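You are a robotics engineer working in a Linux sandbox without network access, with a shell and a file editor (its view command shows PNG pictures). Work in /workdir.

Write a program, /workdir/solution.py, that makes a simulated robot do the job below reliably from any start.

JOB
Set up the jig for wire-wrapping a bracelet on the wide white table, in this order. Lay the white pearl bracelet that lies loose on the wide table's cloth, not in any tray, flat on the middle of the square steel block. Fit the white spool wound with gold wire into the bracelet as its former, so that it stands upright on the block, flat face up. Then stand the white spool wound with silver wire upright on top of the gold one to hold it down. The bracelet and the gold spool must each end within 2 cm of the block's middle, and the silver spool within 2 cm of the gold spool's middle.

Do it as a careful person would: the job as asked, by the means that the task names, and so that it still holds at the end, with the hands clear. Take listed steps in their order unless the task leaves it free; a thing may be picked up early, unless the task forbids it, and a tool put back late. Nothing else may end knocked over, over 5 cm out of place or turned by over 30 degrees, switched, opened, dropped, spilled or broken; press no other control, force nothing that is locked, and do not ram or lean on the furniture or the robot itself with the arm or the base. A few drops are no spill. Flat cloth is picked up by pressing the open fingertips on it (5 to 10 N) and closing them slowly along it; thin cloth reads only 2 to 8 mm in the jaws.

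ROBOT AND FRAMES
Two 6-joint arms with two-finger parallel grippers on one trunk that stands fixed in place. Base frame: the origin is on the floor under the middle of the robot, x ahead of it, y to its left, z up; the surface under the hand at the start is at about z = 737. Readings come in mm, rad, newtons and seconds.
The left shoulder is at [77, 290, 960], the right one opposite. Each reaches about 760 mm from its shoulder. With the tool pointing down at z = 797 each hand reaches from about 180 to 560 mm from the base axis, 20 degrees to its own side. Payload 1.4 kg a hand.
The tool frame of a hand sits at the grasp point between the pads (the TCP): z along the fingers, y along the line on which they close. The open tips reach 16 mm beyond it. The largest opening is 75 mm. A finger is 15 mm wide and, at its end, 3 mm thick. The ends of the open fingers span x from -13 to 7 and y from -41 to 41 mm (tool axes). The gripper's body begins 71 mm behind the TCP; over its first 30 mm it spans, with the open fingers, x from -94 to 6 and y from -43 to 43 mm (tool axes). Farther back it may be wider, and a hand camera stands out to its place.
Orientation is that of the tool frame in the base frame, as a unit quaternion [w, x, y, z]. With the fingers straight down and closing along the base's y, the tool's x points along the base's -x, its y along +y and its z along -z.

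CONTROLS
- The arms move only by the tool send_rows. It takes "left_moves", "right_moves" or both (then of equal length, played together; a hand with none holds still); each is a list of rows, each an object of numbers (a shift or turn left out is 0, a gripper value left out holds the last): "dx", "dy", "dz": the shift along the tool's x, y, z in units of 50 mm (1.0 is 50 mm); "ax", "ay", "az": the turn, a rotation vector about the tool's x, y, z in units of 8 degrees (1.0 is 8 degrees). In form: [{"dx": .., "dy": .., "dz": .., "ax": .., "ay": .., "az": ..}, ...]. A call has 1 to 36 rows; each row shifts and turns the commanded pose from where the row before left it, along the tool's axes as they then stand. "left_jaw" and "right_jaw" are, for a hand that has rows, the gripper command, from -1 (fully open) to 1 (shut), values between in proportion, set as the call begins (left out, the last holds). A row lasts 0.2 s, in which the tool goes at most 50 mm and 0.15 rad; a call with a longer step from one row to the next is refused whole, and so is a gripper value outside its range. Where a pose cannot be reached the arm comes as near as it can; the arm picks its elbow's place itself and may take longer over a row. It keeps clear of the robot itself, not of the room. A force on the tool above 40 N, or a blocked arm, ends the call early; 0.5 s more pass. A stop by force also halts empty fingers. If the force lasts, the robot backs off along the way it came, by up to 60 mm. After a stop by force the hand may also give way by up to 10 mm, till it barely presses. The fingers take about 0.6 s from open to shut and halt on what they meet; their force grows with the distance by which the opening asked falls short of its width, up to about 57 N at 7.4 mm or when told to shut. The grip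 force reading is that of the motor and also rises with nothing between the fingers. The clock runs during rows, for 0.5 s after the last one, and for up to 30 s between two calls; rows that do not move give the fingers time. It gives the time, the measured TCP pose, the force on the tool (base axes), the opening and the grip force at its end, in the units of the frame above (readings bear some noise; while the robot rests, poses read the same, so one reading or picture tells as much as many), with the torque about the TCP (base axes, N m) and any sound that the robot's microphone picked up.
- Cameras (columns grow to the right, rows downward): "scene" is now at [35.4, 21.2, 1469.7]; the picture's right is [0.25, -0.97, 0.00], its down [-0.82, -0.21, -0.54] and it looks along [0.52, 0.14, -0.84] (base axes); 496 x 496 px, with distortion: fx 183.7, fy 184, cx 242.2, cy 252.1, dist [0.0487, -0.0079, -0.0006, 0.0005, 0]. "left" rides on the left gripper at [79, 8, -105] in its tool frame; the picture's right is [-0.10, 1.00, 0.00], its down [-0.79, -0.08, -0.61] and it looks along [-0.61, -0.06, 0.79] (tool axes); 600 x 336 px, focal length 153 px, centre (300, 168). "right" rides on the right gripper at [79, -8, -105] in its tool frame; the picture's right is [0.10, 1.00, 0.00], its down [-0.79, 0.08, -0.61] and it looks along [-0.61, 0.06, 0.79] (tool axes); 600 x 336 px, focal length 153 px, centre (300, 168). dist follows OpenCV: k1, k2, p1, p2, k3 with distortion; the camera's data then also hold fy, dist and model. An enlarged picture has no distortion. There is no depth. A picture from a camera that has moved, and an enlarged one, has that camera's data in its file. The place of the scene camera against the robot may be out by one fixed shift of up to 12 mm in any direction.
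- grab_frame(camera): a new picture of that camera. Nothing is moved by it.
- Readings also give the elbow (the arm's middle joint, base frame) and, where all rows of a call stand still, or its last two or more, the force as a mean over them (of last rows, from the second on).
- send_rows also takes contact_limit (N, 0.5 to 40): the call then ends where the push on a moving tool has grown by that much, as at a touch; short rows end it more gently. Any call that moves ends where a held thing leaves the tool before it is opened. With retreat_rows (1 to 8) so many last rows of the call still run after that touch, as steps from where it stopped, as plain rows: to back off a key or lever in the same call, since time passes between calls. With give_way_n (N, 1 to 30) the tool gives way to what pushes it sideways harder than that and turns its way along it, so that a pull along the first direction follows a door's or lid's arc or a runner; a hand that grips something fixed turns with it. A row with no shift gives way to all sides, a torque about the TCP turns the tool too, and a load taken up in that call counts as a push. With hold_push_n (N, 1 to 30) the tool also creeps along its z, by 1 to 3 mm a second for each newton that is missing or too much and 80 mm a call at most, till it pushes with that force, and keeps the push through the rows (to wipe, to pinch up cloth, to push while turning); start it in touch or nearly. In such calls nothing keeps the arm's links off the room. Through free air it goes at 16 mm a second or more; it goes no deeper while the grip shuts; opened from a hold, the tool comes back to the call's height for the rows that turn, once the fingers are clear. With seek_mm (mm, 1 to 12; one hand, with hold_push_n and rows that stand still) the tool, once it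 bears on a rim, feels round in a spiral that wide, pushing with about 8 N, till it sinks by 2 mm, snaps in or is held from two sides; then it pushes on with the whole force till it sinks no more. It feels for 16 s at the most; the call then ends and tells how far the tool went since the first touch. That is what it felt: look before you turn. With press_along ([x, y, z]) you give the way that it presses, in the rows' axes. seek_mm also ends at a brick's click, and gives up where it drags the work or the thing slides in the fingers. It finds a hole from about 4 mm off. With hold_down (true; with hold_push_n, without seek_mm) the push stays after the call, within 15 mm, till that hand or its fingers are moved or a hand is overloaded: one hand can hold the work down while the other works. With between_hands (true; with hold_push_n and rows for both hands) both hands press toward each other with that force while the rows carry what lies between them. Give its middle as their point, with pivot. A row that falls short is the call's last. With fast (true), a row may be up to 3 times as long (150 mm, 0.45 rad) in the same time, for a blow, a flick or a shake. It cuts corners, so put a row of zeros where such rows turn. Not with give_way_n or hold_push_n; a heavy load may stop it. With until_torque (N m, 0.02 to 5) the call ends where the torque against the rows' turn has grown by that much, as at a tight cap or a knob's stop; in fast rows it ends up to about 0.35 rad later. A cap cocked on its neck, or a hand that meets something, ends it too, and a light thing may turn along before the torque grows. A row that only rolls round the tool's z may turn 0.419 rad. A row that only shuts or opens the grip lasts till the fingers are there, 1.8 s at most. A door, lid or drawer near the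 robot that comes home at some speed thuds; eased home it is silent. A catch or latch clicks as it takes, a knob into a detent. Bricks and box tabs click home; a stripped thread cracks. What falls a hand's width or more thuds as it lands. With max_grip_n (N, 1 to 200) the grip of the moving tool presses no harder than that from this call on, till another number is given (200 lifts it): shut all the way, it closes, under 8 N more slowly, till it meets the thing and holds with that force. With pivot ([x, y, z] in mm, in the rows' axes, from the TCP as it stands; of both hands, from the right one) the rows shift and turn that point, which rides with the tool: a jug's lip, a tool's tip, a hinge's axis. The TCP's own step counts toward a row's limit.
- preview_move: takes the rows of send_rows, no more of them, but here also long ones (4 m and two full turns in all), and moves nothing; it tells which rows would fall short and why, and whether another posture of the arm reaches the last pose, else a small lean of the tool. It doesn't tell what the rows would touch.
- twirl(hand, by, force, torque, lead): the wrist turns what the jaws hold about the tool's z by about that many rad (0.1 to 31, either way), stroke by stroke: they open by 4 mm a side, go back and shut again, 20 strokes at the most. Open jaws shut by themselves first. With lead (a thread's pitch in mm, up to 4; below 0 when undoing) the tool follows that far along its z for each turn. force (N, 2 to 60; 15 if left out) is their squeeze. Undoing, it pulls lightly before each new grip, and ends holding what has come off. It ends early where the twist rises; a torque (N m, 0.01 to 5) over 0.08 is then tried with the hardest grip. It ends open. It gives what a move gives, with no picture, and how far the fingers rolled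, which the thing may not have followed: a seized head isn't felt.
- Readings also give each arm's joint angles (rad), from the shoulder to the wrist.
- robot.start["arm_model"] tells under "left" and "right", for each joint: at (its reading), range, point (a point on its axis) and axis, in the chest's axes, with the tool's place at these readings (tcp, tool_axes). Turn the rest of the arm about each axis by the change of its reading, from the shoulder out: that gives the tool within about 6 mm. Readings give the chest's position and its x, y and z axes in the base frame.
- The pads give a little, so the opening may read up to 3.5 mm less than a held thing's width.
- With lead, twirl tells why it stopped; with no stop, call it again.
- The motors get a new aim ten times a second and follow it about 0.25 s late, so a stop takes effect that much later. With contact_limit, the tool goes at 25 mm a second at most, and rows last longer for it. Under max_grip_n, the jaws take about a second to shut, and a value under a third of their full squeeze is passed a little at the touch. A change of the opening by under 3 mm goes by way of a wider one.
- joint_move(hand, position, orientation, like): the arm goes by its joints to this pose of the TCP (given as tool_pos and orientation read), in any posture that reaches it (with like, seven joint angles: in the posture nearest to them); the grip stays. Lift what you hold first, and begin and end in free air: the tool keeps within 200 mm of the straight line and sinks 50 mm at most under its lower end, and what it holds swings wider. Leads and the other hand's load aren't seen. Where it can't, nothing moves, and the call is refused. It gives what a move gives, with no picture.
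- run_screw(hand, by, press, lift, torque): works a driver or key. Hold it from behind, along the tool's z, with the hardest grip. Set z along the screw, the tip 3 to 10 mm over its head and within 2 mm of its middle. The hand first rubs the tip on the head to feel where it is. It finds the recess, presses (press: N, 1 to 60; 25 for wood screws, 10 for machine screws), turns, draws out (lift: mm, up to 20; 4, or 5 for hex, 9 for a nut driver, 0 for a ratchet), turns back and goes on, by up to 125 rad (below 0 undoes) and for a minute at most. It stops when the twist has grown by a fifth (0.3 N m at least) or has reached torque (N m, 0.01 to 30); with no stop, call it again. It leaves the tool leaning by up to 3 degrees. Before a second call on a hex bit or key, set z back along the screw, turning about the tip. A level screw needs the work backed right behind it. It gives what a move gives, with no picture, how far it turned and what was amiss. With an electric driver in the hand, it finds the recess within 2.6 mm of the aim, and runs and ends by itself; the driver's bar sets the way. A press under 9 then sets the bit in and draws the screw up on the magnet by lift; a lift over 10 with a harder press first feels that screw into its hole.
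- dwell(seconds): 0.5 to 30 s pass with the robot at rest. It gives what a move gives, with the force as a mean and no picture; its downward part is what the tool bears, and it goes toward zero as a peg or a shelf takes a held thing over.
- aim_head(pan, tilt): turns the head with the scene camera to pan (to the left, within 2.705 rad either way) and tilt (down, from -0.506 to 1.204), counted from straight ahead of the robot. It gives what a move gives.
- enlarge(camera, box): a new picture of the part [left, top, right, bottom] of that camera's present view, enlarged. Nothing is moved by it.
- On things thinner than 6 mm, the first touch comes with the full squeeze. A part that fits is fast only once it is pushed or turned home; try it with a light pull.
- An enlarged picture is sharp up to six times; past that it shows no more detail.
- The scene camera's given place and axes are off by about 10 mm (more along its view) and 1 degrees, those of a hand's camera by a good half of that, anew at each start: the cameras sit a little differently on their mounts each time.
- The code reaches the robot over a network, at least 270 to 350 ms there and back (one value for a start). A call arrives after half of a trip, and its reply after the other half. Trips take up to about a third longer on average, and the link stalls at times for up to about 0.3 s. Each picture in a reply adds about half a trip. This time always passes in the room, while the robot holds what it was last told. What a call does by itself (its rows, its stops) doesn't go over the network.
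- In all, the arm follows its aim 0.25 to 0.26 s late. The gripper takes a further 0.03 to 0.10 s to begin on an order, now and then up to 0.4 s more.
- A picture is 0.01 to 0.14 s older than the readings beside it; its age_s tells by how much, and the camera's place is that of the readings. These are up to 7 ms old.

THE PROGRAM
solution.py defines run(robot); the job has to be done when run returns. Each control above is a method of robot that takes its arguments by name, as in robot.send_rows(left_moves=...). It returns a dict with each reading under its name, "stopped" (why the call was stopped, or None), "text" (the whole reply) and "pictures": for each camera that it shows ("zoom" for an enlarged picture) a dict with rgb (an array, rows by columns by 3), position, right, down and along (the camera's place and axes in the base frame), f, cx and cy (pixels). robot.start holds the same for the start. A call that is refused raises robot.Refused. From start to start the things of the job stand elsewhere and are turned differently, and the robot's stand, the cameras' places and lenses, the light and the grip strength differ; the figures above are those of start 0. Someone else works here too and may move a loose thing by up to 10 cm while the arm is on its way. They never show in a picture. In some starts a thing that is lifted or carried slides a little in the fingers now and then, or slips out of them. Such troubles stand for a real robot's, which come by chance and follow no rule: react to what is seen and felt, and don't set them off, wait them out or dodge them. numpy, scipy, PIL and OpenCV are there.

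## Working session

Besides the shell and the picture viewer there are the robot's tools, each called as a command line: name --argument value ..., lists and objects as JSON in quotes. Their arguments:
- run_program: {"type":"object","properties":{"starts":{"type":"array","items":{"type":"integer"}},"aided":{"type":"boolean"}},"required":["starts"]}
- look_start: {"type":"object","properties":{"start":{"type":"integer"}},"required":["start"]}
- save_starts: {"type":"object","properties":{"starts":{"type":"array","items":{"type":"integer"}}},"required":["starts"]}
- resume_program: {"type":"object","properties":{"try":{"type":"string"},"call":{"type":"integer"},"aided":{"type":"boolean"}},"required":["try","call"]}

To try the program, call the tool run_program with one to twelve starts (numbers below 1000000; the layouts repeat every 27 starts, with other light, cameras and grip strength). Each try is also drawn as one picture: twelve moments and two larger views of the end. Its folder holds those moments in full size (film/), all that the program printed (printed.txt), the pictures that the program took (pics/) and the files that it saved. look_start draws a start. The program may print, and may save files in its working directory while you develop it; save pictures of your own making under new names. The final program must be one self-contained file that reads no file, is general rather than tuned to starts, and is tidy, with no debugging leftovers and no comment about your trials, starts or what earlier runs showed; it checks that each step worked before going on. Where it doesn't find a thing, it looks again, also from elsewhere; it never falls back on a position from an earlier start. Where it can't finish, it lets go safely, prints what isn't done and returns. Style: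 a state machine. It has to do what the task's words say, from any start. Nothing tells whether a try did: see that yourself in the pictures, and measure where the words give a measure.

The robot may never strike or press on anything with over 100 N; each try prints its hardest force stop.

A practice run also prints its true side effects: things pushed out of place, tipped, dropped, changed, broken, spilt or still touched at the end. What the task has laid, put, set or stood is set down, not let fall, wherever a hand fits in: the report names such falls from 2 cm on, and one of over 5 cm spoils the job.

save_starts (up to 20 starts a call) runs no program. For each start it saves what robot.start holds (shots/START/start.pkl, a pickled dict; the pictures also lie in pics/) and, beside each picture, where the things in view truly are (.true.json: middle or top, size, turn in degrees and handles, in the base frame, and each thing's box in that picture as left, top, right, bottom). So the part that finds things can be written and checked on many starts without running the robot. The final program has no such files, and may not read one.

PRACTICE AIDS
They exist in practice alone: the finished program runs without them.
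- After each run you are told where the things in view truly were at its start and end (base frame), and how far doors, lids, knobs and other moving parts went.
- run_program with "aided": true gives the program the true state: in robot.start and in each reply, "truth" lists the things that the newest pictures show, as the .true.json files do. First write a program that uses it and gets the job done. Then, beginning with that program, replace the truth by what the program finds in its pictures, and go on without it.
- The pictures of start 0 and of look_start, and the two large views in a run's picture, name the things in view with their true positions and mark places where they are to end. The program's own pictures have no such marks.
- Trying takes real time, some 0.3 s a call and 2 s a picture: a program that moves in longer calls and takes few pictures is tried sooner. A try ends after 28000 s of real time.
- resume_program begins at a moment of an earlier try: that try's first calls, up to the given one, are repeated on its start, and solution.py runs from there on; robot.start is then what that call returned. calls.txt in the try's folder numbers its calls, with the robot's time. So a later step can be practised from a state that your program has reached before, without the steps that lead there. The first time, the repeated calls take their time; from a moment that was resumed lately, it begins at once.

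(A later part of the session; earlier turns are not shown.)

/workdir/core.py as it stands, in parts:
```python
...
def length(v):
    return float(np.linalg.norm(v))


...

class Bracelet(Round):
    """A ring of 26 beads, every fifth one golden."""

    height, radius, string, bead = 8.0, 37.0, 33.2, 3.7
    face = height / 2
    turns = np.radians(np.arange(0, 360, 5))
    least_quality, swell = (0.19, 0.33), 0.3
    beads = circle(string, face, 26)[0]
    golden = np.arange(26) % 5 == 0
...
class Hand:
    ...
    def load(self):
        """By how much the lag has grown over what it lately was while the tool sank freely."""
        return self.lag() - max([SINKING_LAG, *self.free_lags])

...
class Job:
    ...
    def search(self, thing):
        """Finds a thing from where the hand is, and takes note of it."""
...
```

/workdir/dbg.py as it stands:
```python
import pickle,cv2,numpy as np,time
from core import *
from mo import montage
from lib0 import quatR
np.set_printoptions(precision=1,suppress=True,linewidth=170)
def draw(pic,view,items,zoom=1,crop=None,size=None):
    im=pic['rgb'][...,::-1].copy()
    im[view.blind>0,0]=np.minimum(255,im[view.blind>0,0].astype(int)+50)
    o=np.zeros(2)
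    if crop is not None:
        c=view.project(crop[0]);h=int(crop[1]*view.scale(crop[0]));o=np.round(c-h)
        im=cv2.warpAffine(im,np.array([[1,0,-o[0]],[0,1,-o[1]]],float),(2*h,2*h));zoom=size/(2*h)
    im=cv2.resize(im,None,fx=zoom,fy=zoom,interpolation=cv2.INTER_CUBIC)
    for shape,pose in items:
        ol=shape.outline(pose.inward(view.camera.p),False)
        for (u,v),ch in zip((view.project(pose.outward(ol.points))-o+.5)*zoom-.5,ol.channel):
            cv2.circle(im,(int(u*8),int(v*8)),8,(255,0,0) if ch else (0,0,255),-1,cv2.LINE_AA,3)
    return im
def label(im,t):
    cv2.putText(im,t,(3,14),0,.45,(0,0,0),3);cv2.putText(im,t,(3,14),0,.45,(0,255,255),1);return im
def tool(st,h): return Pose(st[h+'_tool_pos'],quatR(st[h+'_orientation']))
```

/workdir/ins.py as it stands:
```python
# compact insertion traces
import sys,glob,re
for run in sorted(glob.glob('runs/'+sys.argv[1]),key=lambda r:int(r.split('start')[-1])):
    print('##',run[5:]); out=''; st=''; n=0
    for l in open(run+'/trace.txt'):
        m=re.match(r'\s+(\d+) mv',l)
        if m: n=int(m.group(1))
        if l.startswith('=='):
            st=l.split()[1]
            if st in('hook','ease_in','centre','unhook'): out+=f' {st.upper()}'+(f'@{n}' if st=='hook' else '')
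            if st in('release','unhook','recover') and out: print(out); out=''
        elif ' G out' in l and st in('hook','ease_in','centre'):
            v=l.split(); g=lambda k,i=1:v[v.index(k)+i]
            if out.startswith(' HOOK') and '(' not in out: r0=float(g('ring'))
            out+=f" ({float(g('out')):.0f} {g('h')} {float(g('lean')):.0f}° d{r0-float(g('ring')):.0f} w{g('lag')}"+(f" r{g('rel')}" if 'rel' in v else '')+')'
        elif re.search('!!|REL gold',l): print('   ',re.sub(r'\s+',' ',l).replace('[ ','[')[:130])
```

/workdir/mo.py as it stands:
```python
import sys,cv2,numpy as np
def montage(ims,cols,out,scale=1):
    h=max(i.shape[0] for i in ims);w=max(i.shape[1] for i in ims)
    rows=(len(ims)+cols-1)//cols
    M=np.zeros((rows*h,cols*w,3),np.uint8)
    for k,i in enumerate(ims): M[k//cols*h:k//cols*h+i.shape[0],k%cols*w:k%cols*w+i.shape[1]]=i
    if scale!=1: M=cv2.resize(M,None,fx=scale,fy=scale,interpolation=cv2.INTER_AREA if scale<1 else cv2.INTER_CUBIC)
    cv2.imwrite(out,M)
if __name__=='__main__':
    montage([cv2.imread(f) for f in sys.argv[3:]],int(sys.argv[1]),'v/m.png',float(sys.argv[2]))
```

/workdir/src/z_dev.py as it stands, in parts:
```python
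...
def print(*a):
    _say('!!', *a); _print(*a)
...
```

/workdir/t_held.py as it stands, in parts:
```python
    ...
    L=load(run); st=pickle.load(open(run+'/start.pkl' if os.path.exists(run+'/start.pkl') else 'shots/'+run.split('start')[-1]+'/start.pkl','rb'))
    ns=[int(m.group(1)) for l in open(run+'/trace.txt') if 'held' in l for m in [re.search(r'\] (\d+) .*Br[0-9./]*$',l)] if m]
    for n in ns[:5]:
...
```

View /workdir/runs/022_start16/film.png

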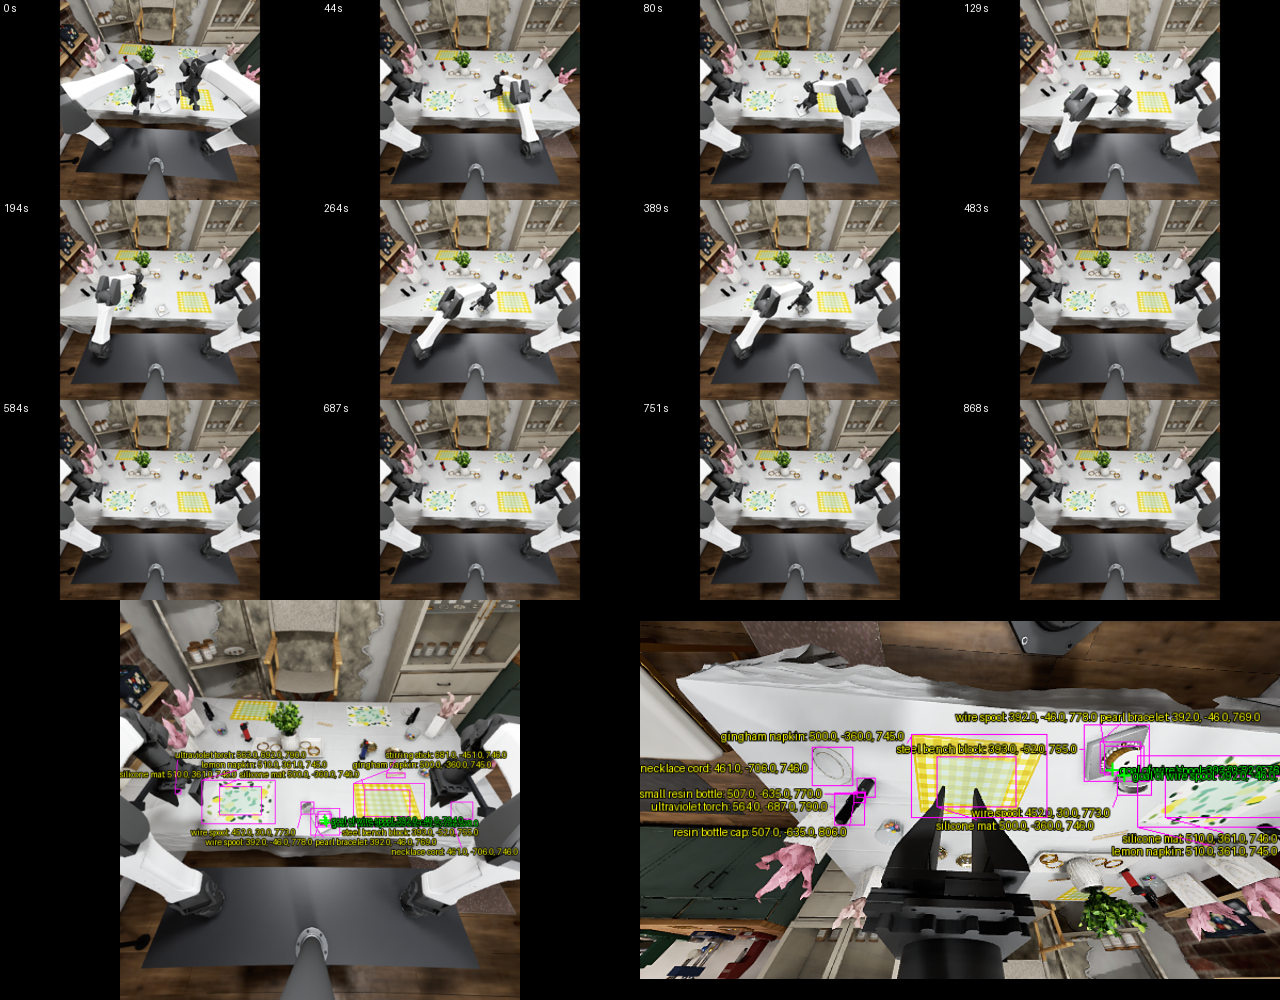

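```bash
cd /workdir && python3 show.py '022_start16' 2 1.0 164 167 178 189 215 173
```

```text
(no output)
```

View /workdir/v/m.png

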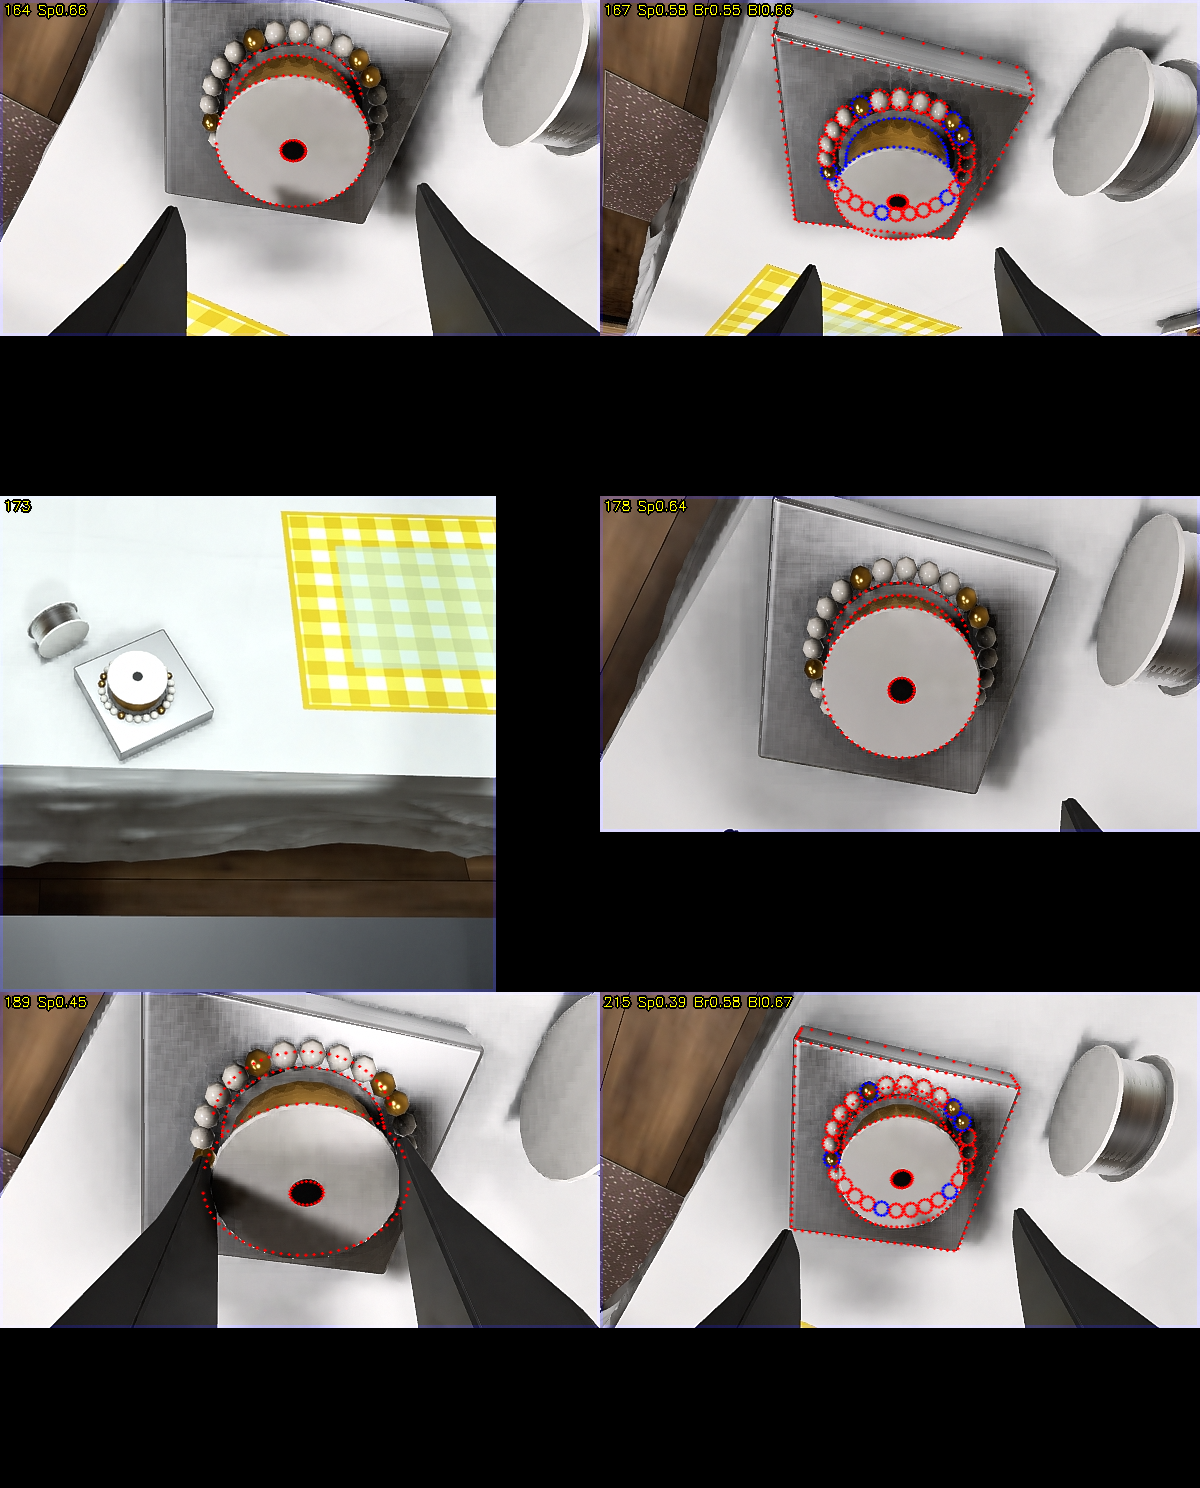

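```bash
cd /workdir && python3 ins.py '022*' | cut -c1-760
```

```text
## 022_start9
    !! grasp: the fingers missed the gold spool 
    !! inspect: the steel block is not as it should be 
 HOOK@281 (5 11.4 10° d0 w-1) (2 6.0 9° d2 w1) EASE_IN (2 6.2 9° d4 w1) (2 6.2 9° d5 w1) (2 6.2 9° d5 w1) (2 4.5 9° d5 w2) (2 4.6 8° d5 w3) (2 4.6 8° d5 w3) (2 4.6 8° d6 w3) (2 4.6 8° d6 w3) (2 4.5 8° d6 w4) (2 4.6 8° d7 w4) (2 4.6 8° d7 w4) (2 4.7 8° d7 w4) (2 4.4 8° d7 w5) (2 4.0 7° d8 w5) (2 3.9 7° d9 w5) (2 3.5 7° d9 w5) (2 3.6 7° d10 w5) (2 3.5 7° d10 w5) (2 3.6 7° d10 w6) (2 3.4 7° d10 w7) (2 2.8 7° d12 w6) CENTRE (1 2.4 6° d12 w7)
     REL gold [0.4 -1.5 -1.8] 0.4 brace [-9.7 0.2 0.7] 0.5 steel ok 326 Sp0.58 Br0.65 Bl0.71 
    !! The jig is set up. 
## 022_start10
 HOOK@106 (5 10.6 9° d0 w0) (2 6.5 7° d4 w2) EASE_IN (2 6.4 7° d5 w2) (2 6.8 6° d5 w2) (2 6.7 7° d4 w3) (2 6.7 6° d4 w4) (2 6.7 6° d6 w4) (2 6.7 6° d5 w4) (2 6.6 7° d5 w7) (2 6.7 6° d6 w7) (2 6.7 6° d6 w8) (2 6.7 6° d6 w8) (2 6.7 6° d6 w9) (2 6.6 6° d6 w9) (2 6.6 6° d6 w10) (2 6.6 6° d7 w10) (2 6.2 5° d8 w10) (2 6.1 6° d8 w10) (2 6.2 6° d8 w10) (2 6.2 5° d9 w11) (2 6.2 5° d9 w11) (2 6.2 5° d10 w11) (2 6.4 5° d10 w11) (2 6.4 5° d10 w12) (1 6.4 5° d10 w14) (1 6.7 4° d11 w14) (1 6.6 5° d12 w14) UNHOOK
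    !! align: the bracelet is no longer where it was seen 
    !! inspect: the steel block is not as it should be 
 HOOK@295 (5 10.9 9° d0 w1) (1 5.6 7° d4 w1) EASE_IN (1 2.6 6° d6 w2) CENTRE (1 2.5 6° d6 w3)
     REL gold [0.1 -1.5 -1.5] 1.0 brace [-5.2 15.1 1.8] 0.6 steel ok 308 Sp0.56 Br0.56 Bl0.63 
     REL gold [0.4 -2.5 -2.6] 0.8 brace [-5.6 16.4 3.3] 0.7 steel ok 310 Sp0.47 Br0.55 Bl0.61 
    !! inspect: the bracelet is not as it should be 
    !! grasp: the fingers missed the gold spool 
    !! align: the bracelet is no longer where it was seen 
    !! ease_in: the right arm stopped: stopped in row 2 (right hand): the force on the tool passed its limit at 40 N (the readings are
 HOOK@556 (3 7.2 8° d0 w2) (1 8.2 7° d4 w2) EASE_IN (2 7.1 7° d6 w2) (2 7.2 7° d8 w2) (2 7.2 7° d8 w2) (2 7.3 7° d8 w2) (2 7.0 7° d8 w3) (2 7.1 6° d8 w4) (2 7.2 7° d8 w4) (2 7.3 6° d9 w3) (2 7.2 6° d9 w3) (2 7.1 6° d8 w5) (2 7.2 6° d10 w4) (2 7.2 6° d10 w4) (2 7.1 6° d9 w6) (2 7.1 6° d10 w6) (2 6.7 6° d3 w11) (2 6.4 6° d12 w4) (2 6.5 6° d12 w7)
    !! inspect: the bracelet is not as it should be 
    !! align: the bracelet is no longer where it was seen 
 HOOK@793 (5 4.8 10° d0 w-1) (5 4.8 9° d8 w-1) EASE_IN (3 5.5 8° d7 w1) (3 4.8 8° d6 w3) (2 4.1 8° d6 w2) (2 4.1 8° d8 w3) (2 4.1 8° d8 w3) (2 6.2 7° d9 w2) (2 6.1 7° d9 w2) (2 6.0 7° d9 w3) (2 3.5 8° d9 w5) (2 3.5 8° d10 w5) (2 3.6 8° d10 w6) (2 3.5 8° d9 w7) (2 3.4 8° d11 w6) (2 3.4 8° d11 w6) (2 3.5 8° d13 w5) (2 3.4 8° d12 w6) (2 3.4 8° d13 w7) (2 3.4 8° d13 w7) (2 3.4 8° d15 w6) (2 3.4 8° d15 w6) (2 3.4 8° d14 w7) (2 3.4 8° d15 w8) (2 3.4 8° d15 w8) (2 3.4 8° d15 w9) (2 3.3 8° d15 w10) UNHOOK
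    !! centre: the bracelet is no longer where it was seen 
 HOOK@866 (4 4.6 9° d0 w0) (1 2.1 6° d4 w1) EASE_IN (1 4.3 4° d6 w3) (1 -0.8 -1° d9 w3) CENTRE (0 -0.1 -1° d10 w3)
    !! recover: the right arm stopped: stopped in row 2 (right hand): the force on the tool passed its limit at 40 N (the readings are
    !! inspect: the bracelet is not as it should be 
 HOOK@1018 (4 6.8 8° d0 w-3) (1 5.2 8° d2 w-2) EASE_IN (2 5.9 5° d6 w1) (2 5.0 5° d5 w1) (1 4.4 3° d7 w1) CENTRE (2 -0.9 -1° d7 w4)
     REL gold [1.1 3.9 4.2] 13.5 brace [0.8 -3.7 0.8] 2.3 steel ok 1039 Sp0.54 Br0.53 Bl0.69 
     REL gold [0.6 1.4 5.5] 9.6 brace [6.4 -1.5 -7.5] 4.5 steel ok 1041 Sp0.59 Br0.67 Bl0.60 
    !! inspect: the bracelet is not as it should be 
    !! carry: the bracelet is out of reach with this grip 
    !! carry: the bracelet is out of reach with this grip 
    !! inspect: the bracelet is not as it should be 
 HOOK@1380 (4 11.9 11° d0 w7) (2 13.3 10° d1 w10) EASE_IN (3 15.5 10° d1 w11) (4 12.1 9° d5 w11) (4 12.2 9° d5 w11) (2 9.9 9° d6 w12) (2 9.9 9° d6 w12) (2 9.9 9° d6 w12) (3 10.7 9° d6 w13) (2 9.7 9° d6 w14) (2 4.8 7° d11 w12) (2 4.7 7° d11 w12) (2 4.7 6° d10 w13) (2 3.5 8° d12 w14) (2 3.7 8° d13 w14) (2 3.6 8° d11 w16) (2 3.7 8° d13 w15) (2 3.7 8° d13 w15) (2 3.7 8° d13 w16) (2 3.6 8° d12 w18) (2 3.7 8° d13 w18) (2 3.7 8° d13 w18) (2 3.7 8° d13 w18) (2 3.6 8° d14 w19) (2 3.8 8° d17 w17) (2 3.9 8° d17 w16) (2 3.7 8° d14 w20) UNHOOK
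 HOOK@1463 (5 7.4 9° d0 w11) (1 9.0 7° d4 w11) EASE_IN (1 1.5 2° d11 w13) CENTRE (1 0.2 2° d10 w14) (1 0.1 2° d9 w16) (1 -0.5 -0° d8 w17)
     REL gold ok brace NONE steel ok 1485 Sp0.60 Br0.24 Bl0.74 
     REL gold [0.1 2.5 -2. ] 0.5 brace [-9.4 -5.2 1.1] 0.2 steel ok 1487 Sp0.61 Br0.66 Bl0.73 
    !! carry: the right hand does not see the bracelet 
     REL gold [-0.1 2.3 -1.4] 0.5 brace [-9.3 -5.2 1. ] 0.5 steel ok 1543 Sp0.65 Br0.64 Bl0.72 
    !! Not done: placing the silver spool. 
## 022_start11
    !! descend: the gold spool is no longer where it was seen 
 HOOK@116 (4 10.1 9° d0 w-2) (0 7.6 7° d1 w0) (0 7.0 7° d2 w1) EASE_IN (2 2.5 6° d7 w-1) CENTRE (1 3.0 6° d7 w0)
     REL gold [-1.3 -1.7 -2.4] 0.4 brace [-1.8 4.7 2.8] 0.4 steel ok 131 Sp0.55 Br0.52 Bl0.58 
    !! The jig is set up. 
## 022_start12
    !! carry: the left arm stopped: stopped in row 5 (left hand): the held thing left the tool; the commanded pose is now the measured
 HOOK@135 (5 12.1 9° d0 w-2) (0 8.8 7° d4 w-1) EASE_IN (1 2.5 5° d9 w1) CENTRE (1 2.7 5° d11 w2) (1 2.5 5° d-4 w2)
     REL gold [-0.9 1.1 -2.3] 0.6 brace [3.1 1. 2. ] 0.4 steel ok 155 Sp0.52 Br0.45 Bl0.51 
    !! The jig is set up. 
## 022_start13
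 HOOK@105 (5 10.3 8° d0 w-0) (2 6.9 7° d1 w3) EASE_IN (1 7.4 6° d4 w2) (2 7.2 6° d5 w1) (1 7.2 6° d5 w1) (1 7.0 6° d5 w1) (1 7.0 5° d5 w3) (1 7.0 5° d5 w4) (1 7.0 5° d6 w4) (1 7.1 5° d6 w5) (1 7.0 5° d6 w6) (1 7.0 5° d5 w7) (2 7.1 6° d5 w7) (1 7.0 5° d7 w7) (1 7.0 5° d7 w7) (1 7.0 5° d7 w7) (1 6.9 5° d7 w7) (1 6.8 5° d8 w7) (1 7.0 4° d9 w7) (1 6.6 4° d10 w6) (1 6.3 4° d11 w6) (1 5.4 4° d11 w6) (0 0.1 0° d14 w9) CENTRE (0 -0.4 -0° d14 w10) (0 -0.4 -1° d15 w9) (0 -0.5 -1° d14 w10)
     REL gold [0. -2.7 -2.5] 1.1 brace [4. 9.7 0.5] 1.2 steel ok 168 Sp0.54 Br0.55 Bl0.64 
    !! The jig is set up. 
## 022_start14
    !! descend: the gold spool is no longer where it was seen 
 HOOK@111 (5 10.6 9° d0 w-1) (0 6.9 7° d3 w-0) EASE_IN (2 6.7 7° d6 w1) (2 6.5 7° d6 w1) (1 1.5 4° d8 w2) CENTRE (1 1.4 4° d8 w3)
     REL gold [0.2 0.7 -1.6] 0.2 brace [2.6 7. -0.3] 1.0 steel ok 129 Sp0.62 Br0.58 Bl0.69 
    !! The jig is set up. 
## 022_start15
 HOOK@113 (5 6.5 8° d0 w0) (2 6.0 7° d3 w2) EASE_IN (1 6.8 6° d6 w0) (2 6.5 6° d8 w-1) (2 5.9 5° d7 w-0) (2 6.0 5° d7 w1) (2 6.2 5° d7 w2) (2 -1.3 -1° d12 w2) CENTRE (0 -0.2 -1° d12 w3)
     REL gold [0.5 4.3 -4.3] 0.4 brace [3.2 7.7 3.6] 0.6 steel ok 140 Sp0.41 Br0.49 Bl0.62 
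     REL gold [1. 4.9 -4.9] 1.1 brace [3.4 8.5 4.5] 0.9 steel ok 142 Sp0.39 Br0.48 Bl0.64 
    !! inspect: the gold spool is not as it should be 
 HOOK@177 (5 10.6 9° d0 w-5) (-0 7.5 7° d1 w-3) EASE_IN (2 4.1 7° d6 w-1) (1 2.8 6° d7 w-1) CENTRE (1 2.8 6° d7 w0) (1 2.2 5° d-9 w0)
     REL gold [0.4 3.3 -3.8] 0.2 brace [1.9 3.3 1.8] 1.5 steel ok 198 Sp0.49 Br0.48 Bl0.73 
    !! carry: the left hand does not see the bracelet 
     REL gold [0.4 4.6 -4.9] 0.8 brace [2. 3. 1.2] 1.3 steel ok 260 Sp0.45 Br0.52 Bl0.70 
     REL gold [0.2 3.2 -3.6] 0.5 brace [3.3 4.3 2.8] 1.4 steel ok 262 Sp0.46 Br0.48 Bl0.66 
    !! The jig is set up. 
## 022_start16
 HOOK@110 (6 9.3 9° d0 w-1) (0 7.4 7° d3 w1) EASE_IN (1 4.5 6° d7 w0) (1 2.6 5° d9 w-1) CENTRE (1 2.5 5° d9 w0)
     REL gold [-0.5 -1.1 -1.4] 0.3 brace [2. 7.3 -0. ] 1.4 steel ok 126 Sp0.60 Br0.57 Bl0.67 
    !! carry: the left arm stopped: stopped in row 6 (left hand): the held thing left the tool; the commanded pose is now the measured
     REL gold [-0.8 -0.8 -1.3] 0.7 brace [1.7 6.6 -0.8] 2.0 steel ok 167 Sp0.58 Br0.55 Bl0.66 
    !! inspect: the silver spool is not as it should be 
    !! inspect: the silver spool is not as it should be 
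    !! inspect: the bracelet is not as it should be 
    !! approach: the left hand does not see the gold spool 
    !! survey: the right arm stopped: out of reach 
    !! survey: the right arm stopped: out of reach 
    !! survey: the right arm stopped: out of reach 
    !! survey: the right arm stopped: out of reach 
    !! survey: the right arm stopped: out of reach 
 HOOK@492 (5 10.7 8° d0 w1) (1 9.7 6° d2 w3) EASE_IN (1 8.3 6° d3 w4) (1 8.1 6° d4 w3) (1 7.5 5° d5 w3) (1 4.9 5° d6 w4) (1 4.5 5° d6 w5) (2 4.4 5° d5 w6) (1 4.5 5° d4 w8) (1 4.5 5° d5 w7) (0 1.0 2° d10 w6) CENTRE (1 0.5 3° d10 w7) (1 -0.2 -1° d10 w2)
     REL gold [-1. -1.2 -2. ] 1.2 brace [2.3 7.5 3.2] 1.0 steel ok 533 Sp0.56 Br0.49 Bl0.69 
    !! survey: the silver spool is not to be found 
    !! survey: the silver spool is not to be found 
    !! survey: the silver spool is not to be found 
    !! survey: the silver spool is not to be found 
    !! approach: the left hand does not see the silver spool 
    !! survey: the silver spool is not to be found 
    !! Not done: placing the silver spool. 
```

```bash
cd /workdir && cat yaws.py; cat > t_yaw2.py <<'EOF'
import pickle,glob,sys
from dbg import *
for run in sorted(glob.glob('runs/0[12]*')):
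    try: L=pickle.load(open(run+'/log.pkl','rb'))
    except Exception: continue
    last=None; out=[]; side=None; held=False; prev=None
    for e in L:
        if not isinstance(e,dict) or 'r' not in e: continue
        r=e['r']
        if e.get('call')=='send_rows':
            side='left' if 'left_moves' in e['args'] else 'right'; last=r
        T=r.get('truth')
        if T and last and e.get('call')=='enlarge' and e['args']['camera']==side:
            T=T['things'] if isinstance(T,dict) else T
            P=tool(last,side); w=last[side+'_grip_width']
            sp=[t for t in T if t['name']=='wire spool']
            if not sp: continue
            s=min(sp,key=lambda t:length(np.array(t['centre'])-P.p))
            if length(np.array(s['centre'])-P.p)>45: continue
            d=(s['yaw']-np.degrees(np.arctan2(P.R[1,1],P.R[0,1])))%30
            h=45<w<60
            if h and not held: out.append(f"{prev if prev is None else round(prev)}>{d:.0f} w{w:.1f}")
            held=h; prev=d
    if out: print(run[5:],' | '.join(out))
EOF
python3 t_yaw2.py
```

```text
import pickle,glob,sys,numpy as np
from core import *
from lib0 import quatR
for d in sorted(glob.glob('runs/'+sys.argv[1])):
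    try: L=pickle.load(open(d+'/log.pkl','rb'))
    except Exception: continue
    if not isinstance(L,list) or not L or not isinstance(L[0],dict) or 'call' not in L[0]: continue
    def T(e):
        t=e['r'].get('truth'); t=t['things'] if isinstance(t,dict) else t or []
        return [x for x in t if x['name']=='wire spool']
    for i,e in enumerate(L):
        for h in('left','right'):
            if e['call']=='send_rows' and e['args'].get(h+'_jaw')==1 and e['r'][h+'_grip_width']>40:
                R=quatR(e['r'][h+'_orientation']); p=np.array(e['r'][h+'_tool_pos']); cl=np.degrees(np.arctan2(R[1,1],R[0,1]))
                def near(seq):
                    for x in seq:
                        if x['call']=='enlarge':
                            c=[t for t in T(x) if length(np.array(t['centre'])-p)<60]
                            return (c[0]['yaw'],round((c[0]['yaw']-cl)%30,1)) if c else None
                ws=[x['r'][h+'_grip_width'] for x in L[i:i+12] if x['call']=='send_rows']
                print(d[5:],e['n'],h,'close %.1f'%cl,'before',near(L[i::-1]),'after',near(L[i:]),'w',ws[:7],e['r'][h+'_gripper_force'])
013_start0 13>14 w54.4
013_start3 3>3 w54.7
014_start0 13>15 w53.5 | 15>15 w53.5 | 16>16 w53.7 | 16>16 w53.6
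016_start5 None>12 w53.9
018_start3 None>17 w54.0
019_start3 None>16 w54.0
020_start5 None>12 w53.9
021_start3 4>3 w55.0 | 11>11 w54.6 | 11>12 w54.3 | 9>9 w54.4 | 4>4 w55.5 | 7>8 w54.8 | 26>26 w54.8
021_start5 11>12 w54.1 | 2>2 w54.9 | 18>18 w54.5 | 25>24 w54.9 | 22>22 w54.9 | 14>13 w54.0 | 3>3 w55.1 | 9>11 w54.0
```

```bash
cd /workdir && cat > ins2.py <<'EOF'
# per see_both in hook/ease_in: tool yaw, ring yaw (both from the first), h, lean, z lag
import sys,glob,re,pickle
from dbg import *
for run in sorted(glob.glob('runs/'+sys.argv[1]),key=lambda r:int(r.split('start')[-1])):
    L=pickle.load(open(run+'/log.pkl','rb')); print('##',run[5:]); out=''; st=''; n=0; y0=None
    for l in open(run+'/trace.txt'):
        m=re.search(r'track.*\] (\d+) [A-Z]',l)
        if m: n=int(m.group(1))
        if l.startswith('=='):
            st=l.split()[1]
            if st=='hook': y0=None
            if st in('hook','ease_in','centre','unhook'): out+=f' {st.upper()}'+(f'@{n}' if st=='hook' else '')
            if st in('release','unhook','recover') and out: print(out); out=''
        elif ' G out' in l and st in('hook','ease_in','centre'):
            v=l.split(); g=lambda k,i=1:v[v.index(k)+i]
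            e=L[n-1]; R=e['cam'][1]; f=max([f for f in e['fits'] if f[0]=='Bracelet'],key=lambda f:f[4])
            y=np.degrees([np.arctan2(R[1,0],R[0,0]),np.arctan2(f[3][1,0],f[3][0,0])])
            if y0 is None: y0=y
            d=(y-y0+180)%360-180
            out+=f" ({d[0]:.0f}/{d[1]:.0f}={d[0]-d[1]:.0f} h{float(g('h')):.1f} {float(g('lean')):.0f}° z{g('lag',3)})"
EOF
python3 ins2.py '022*' | cut -c1-900
```

```text
## 022_start9
 HOOK@280 (0/0=0 h11.4 10° z-1) (0/-1=1 h6.0 9° z-3) EASE_IN (0/-1=1 h6.2 9° z2) (0/-2=2 h6.2 9° z4) (0/-2=2 h6.2 9° z4) (0/-2=2 h4.5 9° z3) (0/-2=2 h4.6 8° z5) (0/-2=2 h4.6 8° z5) (0/-2=2 h4.6 8° z5) (0/-2=2 h4.6 8° z5) (0/-2=3 h4.5 8° z5) (0/-3=3 h4.6 8° z6) (0/-3=3 h4.6 8° z6) (0/-3=3 h4.7 8° z6) (0/-3=3 h4.4 8° z6) (0/-3=3 h4.0 7° z6) (0/-3=3 h3.9 7° z6) (0/-3=4 h3.5 7° z6) (0/-4=4 h3.6 7° z8) (0/-4=4 h3.5 7° z8) (0/-4=4 h3.6 7° z8) (0/-4=4 h3.4 7° z8) (0/-5=5 h2.8 7° z8) CENTRE (0/-5=5 h2.4 6° z10)
## 022_start10
 HOOK@105 (0/0=0 h10.6 9° z0) (0/-0=0 h6.5 7° z-2) EASE_IN (0/-0=0 h6.4 7° z3) (-3/-1=-2 h6.8 6° z4) (-3/-1=-2 h6.7 7° z4) (-3/-1=-3 h6.7 6° z5) (-3/-1=-3 h6.7 6° z4) (-3/-1=-3 h6.7 6° z4) (-3/-1=-3 h6.6 7° z8) (-3/-0=-3 h6.7 6° z8) (-3/-0=-3 h6.7 6° z8) (-3/-0=-3 h6.7 6° z8) (-3/-0=-3 h6.7 6° z9) (-3/-0=-3 h6.6 6° z9) (-3/-0=-3 h6.6 6° z9) (-3/0=-4 h6.6 6° z9) (-0/3=-3 h6.2 5° z9) (-0/3=-4 h6.1 6° z9) (-0/3=-4 h6.2 6° z9) (0/4=-4 h6.2 5° z11) (0/4=-4 h6.2 5° z11) (0/4=-4 h6.2 5° z11) (-3/3=-7 h6.4 5° z11) (-3/3=-7 h6.4 5° z11) (-3/4=-7 h6.4 5° z15) (-3/5=-8 h6.7 4° z17) (-3/5=-8 h6.6 5° z17) UNHOOK
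 HOOK@296 (0/0=0 h10.9 9° z1) (-0/2=-2 h5.6 7° z-2) EASE_IN (0/2=-2 h2.6 6° z3) CENTRE (-0/2=-2 h2.5 6° z5)
 HOOK@555 (0/0=0 h7.2 8° z1) (0/0=-0 h8.2 7° z3) EASE_IN (0/0=-0 h7.1 7° z5) (0/1=-0 h7.2 7° z5) (0/1=-0 h7.2 7° z9) (0/1=-0 h7.3 7° z9) (0/1=-0 h7.0 7° z9) (0/1=-0 h7.1 6° z9) (0/1=-0 h7.2 7° z9) (0/1=-1 h7.3 6° z9) (0/1=-1 h7.2 6° z9) (0/1=-1 h7.1 6° z9) (0/1=-1 h7.2 6° z10) (0/1=-1 h7.2 6° z10) (0/1=-1 h7.1 6° z10) (0/1=-1 h7.1 6° z10) (3/-134=138 h6.7 6° z16) (4/-65=68 h6.4 6° z11) (3/-65=68 h6.5 6° z15)
 HOOK@790 (0/0=0 h4.8 10° z-7) (0/0=0 h4.8 9° z-1) EASE_IN (-0/-1=1 h5.5 8° z4) (-0/-1=1 h4.8 8° z3) (0/-1=1 h4.1 8° z3) (0/-0=1 h4.1 8° z5) (0/-0=1 h4.1 8° z5) (0/-1=1 h6.2 7° z7) (0/-1=1 h6.1 7° z7) (0/-1=1 h6.0 7° z7) (0/-1=1 h3.5 8° z8) (0/-1=1 h3.5 8° z8) (0/-1=1 h3.6 8° z9) (0/-1=1 h3.5 8° z9) (0/-1=2 h3.4 8° z9) (0/-1=2 h3.4 8° z9) (0/-2=2 h3.5 8° z11) (0/-2=2 h3.4 8° z11) (0/-2=2 h3.4 8° z11) (0/-2=2 h3.4 8° z11) (0/-2=2 h3.4 8° z11) (0/-2=2 h3.4 8° z11) (0/-2=2 h3.4 8° z11) (0/-2=2 h3.4 8° z11) (0/-2=2 h3.4 8° z11) (0/-2=2 h3.4 8° z11) (0/-2=2 h3.3 8° z12) UNHOOK
 HOOK@864 (0/0=0 h4.6 9° z-3) (0/-1=1 h2.1 6° z-5) EASE_IN (0/-2=2 h4.3 4° z6) (-3/-3=-1 h-0.8 -1° z4) CENTRE (-4/-4=0 h-0.1 -1° z7)
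 HOOK@1019 (0/0=0 h6.8 8° z-7) (-0/0=-0 h5.2 8° z-7) EASE_IN (0/1=-1 h5.9 5° z4) (-3/0=-3 h5.0 5° z3) (-7/-3=-4 h4.4 3° z5) CENTRE (-7/-4=-3 h-0.9 -1° z9)
 HOOK@1381 (0/0=0 h11.9 11° z19) (0/-0=0 h13.3 10° z22) EASE_IN (0/-0=0 h15.5 10° z24) (0/-1=1 h12.1 9° z24) (0/-1=1 h12.2 9° z24) (0/-1=1 h9.9 9° z24) (0/-1=1 h9.9 9° z24) (0/-1=1 h9.9 9° z24) (0/-1=1 h10.7 9° z25) (0/-1=1 h9.7 9° z25) (0/-2=2 h4.8 7° z26) (0/-2=2 h4.7 7° z26) (0/-2=3 h4.7 6° z26) (0/-3=4 h3.5 8° z26) (0/-4=4 h3.7 8° z27) (0/-3=4 h3.6 8° z26) (0/-4=4 h3.7 8° z28) (0/-4=4 h3.7 8° z28) (0/-4=4 h3.7 8° z28) (0/-4=4 h3.6 8° z29) (0/-4=4 h3.7 8° z29) (0/-4=4 h3.7 8° z29) (0/-4=4 h3.7 8° z29) (0/-4=4 h3.6 8° z29) (0/-4=4 h3.8 8° z29) (0/-4=4 h3.9 8° z29) (0/-4=4 h3.7 8° z31) UNHOOK
 HOOK@1456 (0/0=0 h7.4 9° z18) (0/-1=2 h9.0 7° z21) EASE_IN (0/-157=157 h1.5 2° z23) CENTRE (0/-157=157 h0.2 2° z25) (0/-157=157 h0.1 2° z27) (0/-157=157 h-0.5 -0° z29)
## 022_start11
 HOOK@114 (0/0=0 h10.1 9° z0) (-0/0=-0 h7.6 7° z2) (0/0=-0 h7.0 7° z2) EASE_IN (-0/-2=2 h2.5 6° z4) CENTRE (-0/-2=2 h3.0 6° z6)
## 022_start12
 HOOK@137 (0/0=0 h12.1 9° z-8) (-0/-0=0 h8.8 7° z-7) EASE_IN (-0/-2=1 h2.5 5° z4) CENTRE (-0/-2=2 h2.7 5° z6) (-0/-6=6 h2.5 5° z8)
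## 022_start13
 HOOK@106 (0/0=0 h10.3 8° z1) (0/0=-0 h6.9 7° z-1) EASE_IN (-0/-0=0 h7.4 6° z3) (-3/-1=-2 h7.2 6° z3) (-7/-1=-6 h7.2 6° z3) (-7/-1=-6 h7.0 6° z3) (-7/-1=-6 h7.0 5° z5) (-7/-1=-6 h7.0 5° z5) (-7/-1=-6 h7.0 5° z5) (-7/-1=-6 h7.1 5° z5) (-7/-1=-6 h7.0 5° z5) (-4/2=-6 h7.0 5° z6) (-4/2=-6 h7.1 6° z6) (-4/2=-6 h7.0 5° z6) (-4/2=-6 h7.0 5° z6) (-4/2=-7 h7.0 5° z6) (-4/2=-6 h6.9 5° z6) (-4/2=-6 h6.8 5° z6) (-4/3=-7 h7.0 4° z6) (-1/6=-7 h6.6 4° z6) (3/10=-7 h6.3 4° z7) (1/10=-9 h5.4 4° z7) (-4/9=-12 h0.1 0° z11) CENTRE (-4/9=-12 h-0.4 -0° z13) (-4/9=-12 h-0.4 -1° z15) (-4/9=-12 h-0.5 -1° z17)
## 022_start14
 HOOK@112 (0/0=0 h10.6 9° z0) (-0/-1=1 h6.9 7° z-2) EASE_IN (-0/-2=1 h6.7 7° z4) (-0/-2=1 h6.5 7° z4) (-0/-2=1 h1.5 4° z3) CENTRE (-0/-2=1 h1.4 4° z6)
## 022_start15
 HOOK@109 (0/0=0 h6.5 8° z-1) (-0/-1=0 h6.0 7° z1) EASE_IN (-0/-0=0 h6.8 6° z3) (-3/-1=-2 h6.5 6° z3) (-7/-1=-6 h5.9 5° z5) (-7/-1=-6 h6.0 5° z5) (-11/-1=-10 h6.2 5° z5) (-11/0=-12 h-1.3 -1° z7) CENTRE (-11/0=-12 h-0.2 -1° z9)
 HOOK@179 (0/0=0 h10.6 9° z-13) (-0/0=-0 h7.5 7° z-12) EASE_IN (-0/0=-0 h4.1 7° z4) (-4/-1=-3 h2.8 6° z5) CENTRE (-4/-1=-3 h2.8 6° z7) (-4/-3=-0 h2.2 5° z9)
## 022_start16
 HOOK@107 (0/0=0 h9.3 9° z1) (-0/-0=0 h7.4 7° z1) EASE_IN (-0/-1=1 h4.5 6° z4) (-4/-6=2 h2.6 5° z4) CENTRE (-4/-6=2 h2.5 5° z6)
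 HOOK@493 (0/0=0 h10.7 8° z4) (-0/-0=0 h9.7 6° z4) EASE_IN (-0/-1=1 h8.3 6° z6) (-4/-3=-1 h8.1 6° z6) (-7/-6=-1 h7.5 5° z8) (-11/-8=-3 h4.9 5° z9) (-15/-12=-3 h4.5 5° z9) (-18/-16=-3 h4.4 5° z9) (-22/-19=-3 h4.5 5° z9) (-19/-17=-3 h4.5 5° z9) (-16/-16=0 h1.0 2° z10) CENTRE (-16/-16=0 h0.5 3° z12) (-15/-16=1 h-0.2 -1° z14)
```

```bash
cd /workdir && grep -n "mv\|==\|G out\|held\|search" runs/022_start10/trace.txt | sed -n '/== lift gold/,/== ease_in/p' | head -60 | sed 's/  */ /g; s/\[ /[/g; s/F \[[^]]*\]//' | cut -c1-150
```

```text
105:== lift gold spool
106: 88 mv l t110.7 p [438.8 195.3 797.8] d [-7.9 3. 28.5] lag [-5.5 1.7 -8.7]  w 54.5 16.6 span 377 
107: 89 mv l t112.2 p [439.7 195. 810.4] d [0.9 -0.3 12.6] lag [-4.6 1.4 -8.8]  w 54.5 17.1 span 380 
108: held [8.7 -0. 29.7] lean [1. 2.6] 90 Sp0.64/0.9
109:== carry gold spool
110: 91 mv l t115.1 p [504.1 95.6 812.3] d [64.3 -99. 1.7] lag [-2.4 4.5 -0.2]  w 54.5 17.0 span 427 
111: 92 mv l t117.2 p [560.5 18. 817.4] d [56.4 -77.6 5.1] lag [2.8 1.5 2.9]  w 54.5 16.4 span 505 
112: held [8.7 -0.1 29.7] lean [-3.9 -7. ] 93 Sp0.63/0.9
113: search bracelet [560.8 16.8 758.5] lean [-0.1 3.6] 94 Br0.58/0.6 Br0.21/0.6 Br0.58/0.6 Br0.20/0.6 mount [0.1 2.7 7.8]
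114:== align gold spool
115: held [8.7 -0. 29.8] lean [-3.7 -6.5] 95 Sp0.61/0.9
117: G out -1.9 lat 1.5 h 22.8 lean 7.4 -0.1 lag -2 -2 -2 ring 575.4
118: 96 mv l t120.0 p [562.6 17.8 813.3] d [5.3 -1.6 1.1] lag [-1.3 3. -0.2]  w 54.5 16.6 span 506 
119: held [8.6 0.1 29.8] lean [-4.3 -7.7] 97 Sp0.62/0.9
121: G out 4.0 lat 1.4 h 24.3 lean 8.9 0.0 lag -2 -2 -0 ring 575.9
122: 98 mv l t122.2 p [564.6 17.7 812. ] d [1.7 0.3 -1.4] lag [0. 1.9 3. ]  w 54.5 16.6 span 506 
123: 99 mv l t123.4 p [562.7 18. 804.3] d [-1.9 0.3 -7.7] lag [-1. 1.6 -2.4]  w 54.5 16.5 span 506 
124: 100 mv l t124.6 p [563.3 18.2 805.8] d [0.6 0.2 1.5] lag [-1.7 1.7 -1.2]  w 54.5 16.6 span 506 
125: 101 mv l t125.8 p [563.9 18.8 802.4] d [0.6 0.6 -3.4] lag [-2. 2.4 -4.8]  w 54.5 16.8 span 506 
126: held [8.3 0.1 30.2] lean [-4.4 -8. ] 102 Sp0.60/0.9
128: G out 4.9 lat 1.3 h 13.7 lean 9.1 0.0 lag -2 -0 -4 ring 576.9
129: 103 mv l t127.7 p [564.4 18.2 801.8] d [0.3 0.5 -1. ] lag [-0.5 -0. 0.9]  w 54.5 16.6 span 506 
130: 104 mv l t128.9 p [564.9 18.3 801. ] d [0.5 0.1 -0.8] lag [-0. -0.5 1.3]  w 54.5 16.7 span 506 
131: held [8.1 -0.1 30.5] lean [-4.5 -7.8] 105 Sp0.62/0.9
133: G out 5.8 lat 1.3 h 11.8 lean 9.0 -0.2 lag 1 1 2 ring 577.2
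134: 106 mv l t130.6 p [564.3 19.7 799.7] d [-0.9 1.9 -1.5] lag [-0.7 -0.6 0.2]  w 54.5 16.6 span 506 
135:== hook gold spool
136: held [8.1 -0.1 30.5] lean [-4.6 -7.7] 107 Sp0.63/0.9
138: G out 5.4 lat 0.9 h 10.6 lean 9.1 -0.3 lag 0 1 0 ring 576.8
139: 108 mv l t132.6 p [559.9 23.9 796.3] d [-4.9 4.9 -3.6] lag [1. -0.8 -1.5]  w 54.5 16.3 span 506 
140: held [8.3 -0.1 30.2] lean [-4. -6.3] 109 Sp0.66/0.7
142: G out 1.7 lat 0.1 h 6.5 lean 7.4 -0.5 lag 2 1 -2 ring 573.3
143:== ease_in gold spool
396:== lift gold spool
397: 282 mv l t336.4 p [430.7 196.7 799.3] d [-6. 2.1 30.7] lag [-3.4 3.7 -8.7]  w 54.3 17.3 span 377 
398: 283 mv l t337.9 p [430.9 196.5 809.8] d [0.2 -0.2 10.5] lag [-3.2 3.5 -8.7]  w 54.3 17.3 span 380 
399: held [6. -0.1 29. ] lean [1.1 2.1] 284 Sp0.65/0.9
400:== carry gold spool
401: 285 mv l t340.6 p [489.8 106.3 811.2] d [58.5 -90. 1.5] lag [-2.3 5.5 -0.7]  w 54.3 17.9 span 421 
402: 286 mv l t342.6 p [549.7 22.9 818. ] d [59.9 -83.4 6.8] lag [3.9 1.4 4.2]  w 54.3 17.6 span 503 
403: held [6.3 -0.2 28.8] lean [-4.6 -7.3] 287 Sp0.64/0.9
404: search bracelet [549.8 20. 758.6] lean [0.1 4. ] 288 Br0.64/0.6 Br0.64/0.6 Br0.65/0.6 Br0.21/0.6 mount [0.1 2.7 7.8]
405:== align gold spool
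406: held [6.3 -0.2 28.8] lean [-4.8 -7.3] 289 Sp0.62/0.9
408: G out 2.0 lat 0.1 h 31.1 lean 8.8 -0.7 lag 3 -3 5 ring 564.4
409: 290 mv l t345.6 p [547.1 23.8 802.6] d [-3.2 1.4 -15.9] lag [-1.3 4. -2.3]  w 54.3 17.9 span 505 
410: held [6. -0.2 29. ] lean [-3.9 -6.3] 291 Sp0.63/0.9
412: G out -2.3 lat 0.3 h 14.5 lean 7.3 -0.4 lag -3 -3 -2 ring 566.3
413: 292 mv l t347.6 p [554.1 20.2 804.7] d [6.6 -3.1 1.8] lag [-0.3 3.3 -1.5]  w 54.3 17.8 span 505 
414: held [5.7 -0. 29.4] lean [-4.6 -8.2] 293 Sp0.62/0.9
416: G out 6.9 lat 0.2 h 16.7 lean 9.2 0.1 lag -1 -2 -2 ring 566.1
417: 294 mv l t349.5 p [553.3 20.6 800.4] d [-1. 0.9 -4.3] lag [1.4 2.3 -0.7]  w 54.3 16.8 span 505 
418: 295 mv l t350.7 p [552.4 21.3 799. ] d [-0.9 0.7 -1.4] lag [2. 2.5 0.8]  w 54.3 17.5 span 505 
419: held [5.6 -0.1 29.5] lean [-4.3 -7.7] 296 Sp0.63/0.9
421: G out 5.0 lat -0.1 h 11.0 lean 8.9 0.1 lag 1 -3 1 ring 566.3
422:== hook gold spool
423: held [5.5 -0.1 29.6] lean [-4.4 -7.8] 297 Sp0.63/0.9
425: G out 5.2 lat -0.0 h 10.9 lean 9.0 0.0 lag 1 -3 1 ring 566.3
426: 298 mv l t353.2 p [545.8 24.7 794.2] d [-7. 3.8 -4.8] lag [1.7 2.3 -2.7]  w 54.3 17.0 span 505 
427: held [5.4 -0.1 29.6] lean [-3.4 -6.1] 299 Sp0.66/0.7
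```

```bash
cd /workdir && python3 - <<'EOF'
import pickle,numpy as np
np.set_printoptions(precision=2,suppress=True,linewidth=170)
st=pickle.load(open('shots/10/start.pkl','rb'))
m=st['arm_model']['left']
for k in m: print(k,np.array(m[k]) if k!='x' else '')
L=pickle.load(open('runs/022_start10/log.pkl','rb'))
for e in L[100:125]:
    if e['call']=='send_rows': print(e['n'],np.array(e['r']['left_joint angles']),[l for l in e['r']['text'].split('\n') if 'allow' in l or 'reach' in l])
EOF
```

```text
at [0.5  0.21 0.   1.49 1.46 1.56 0.5 ]
range [[-2.58  3.02]
 [-1.54  2.06]
 [ 0.    0.  ]
 [ 0.03  3.05]
 [-1.54  1.54]
 [ 0.03  3.11]
 [-2.06  2.06]]
point [[ 60.  300.  -40.9]
 [ 77.6 290.4   0. ]
 [ 77.6 290.4   0. ]
 [125.  264.6 258.4]
 [345.1 145.  287.8]
 [379.  126.6 213.3]
 [343.8 145.4 178.5]]
axis [[ 0.    0.   -1.  ]
 [ 0.48  0.88  0.  ]
 [ 0.    0.    0.  ]
 [ 0.48  0.88  0.  ]
 [ 0.48  0.88  0.  ]
 [ 0.88 -0.48 -0.01]
 [ 0.01 -0.    1.  ]]
slides [False False False False False False False]
tcp [297.9 145.5  48.1]
tool_axes [[-1.    0.    0.01]
 [ 0.    1.    0.  ]
 [-0.01  0.   -1.  ]]
101 [0.5  1.21 0.   0.65 0.86 1.52 0.  ] ["left joints allow a turn about the tool's z of: [2.094, -2.094]"]
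103 [0.5  1.23 0.   0.62 0.88 1.52 0.  ] ["left joints allow a turn about the tool's z of: [2.094, -2.094]"]
104 [0.5  1.23 0.   0.62 0.88 1.52 0.  ] ["left joints allow a turn about the tool's z of: [2.094, -2.094]"]
106 [0.49 1.23 0.   0.63 0.87 1.52 0.  ] ["left joints allow a turn about the tool's z of: [2.094, -2.094]"]
108 [0.49 1.23 0.   0.63 0.89 1.52 0.  ] ["left joints allow a turn about the tool's z of: [2.094, -2.094]"]
110 [0.49 1.23 0.   0.62 0.9  1.52 0.  ] ["left joints allow a turn about the tool's z of: [2.094, -2.094]"]
112 [ 0.49  1.28  0.    0.53  0.96  1.52 -0.06] ["left joints allow a turn about the tool's z of: [1.92, -2.094]"]
114 [ 0.49  1.27  0.    0.55  0.95  1.51 -0.06] ["left joints allow a turn about the tool's z of: [1.92, -2.094]"]
116 [ 0.49  1.29  0.    0.5   0.99  1.51 -0.06] ["left joints allow a turn about the tool's z of: [1.92, -2.094]"]
118 [ 0.49  1.27  0.    0.54  0.96  1.51 -0.06] ["left joints allow a turn about the tool's z of: [1.92, -2.094]"]
121 [ 0.49  1.26  0.    0.56  0.95  1.51 -0.06] ["left joints allow a turn about the tool's z of: [1.92, -2.094]"]
122 [ 0.49  1.3   0.    0.5   1.    1.51 -0.07] ["left joints allow a turn about the tool's z of: [1.92, -2.094]"]
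123 [ 0.49  1.27  0.    0.54  0.96  1.51 -0.06] ["left joints allow a turn about the tool's z of: [1.92, -2.094]"]
125 [ 0.49  1.28  0.    0.52  0.98  1.51 -0.06] ["left joints allow a turn about the tool's z of: [1.92, -2.094]"]
```

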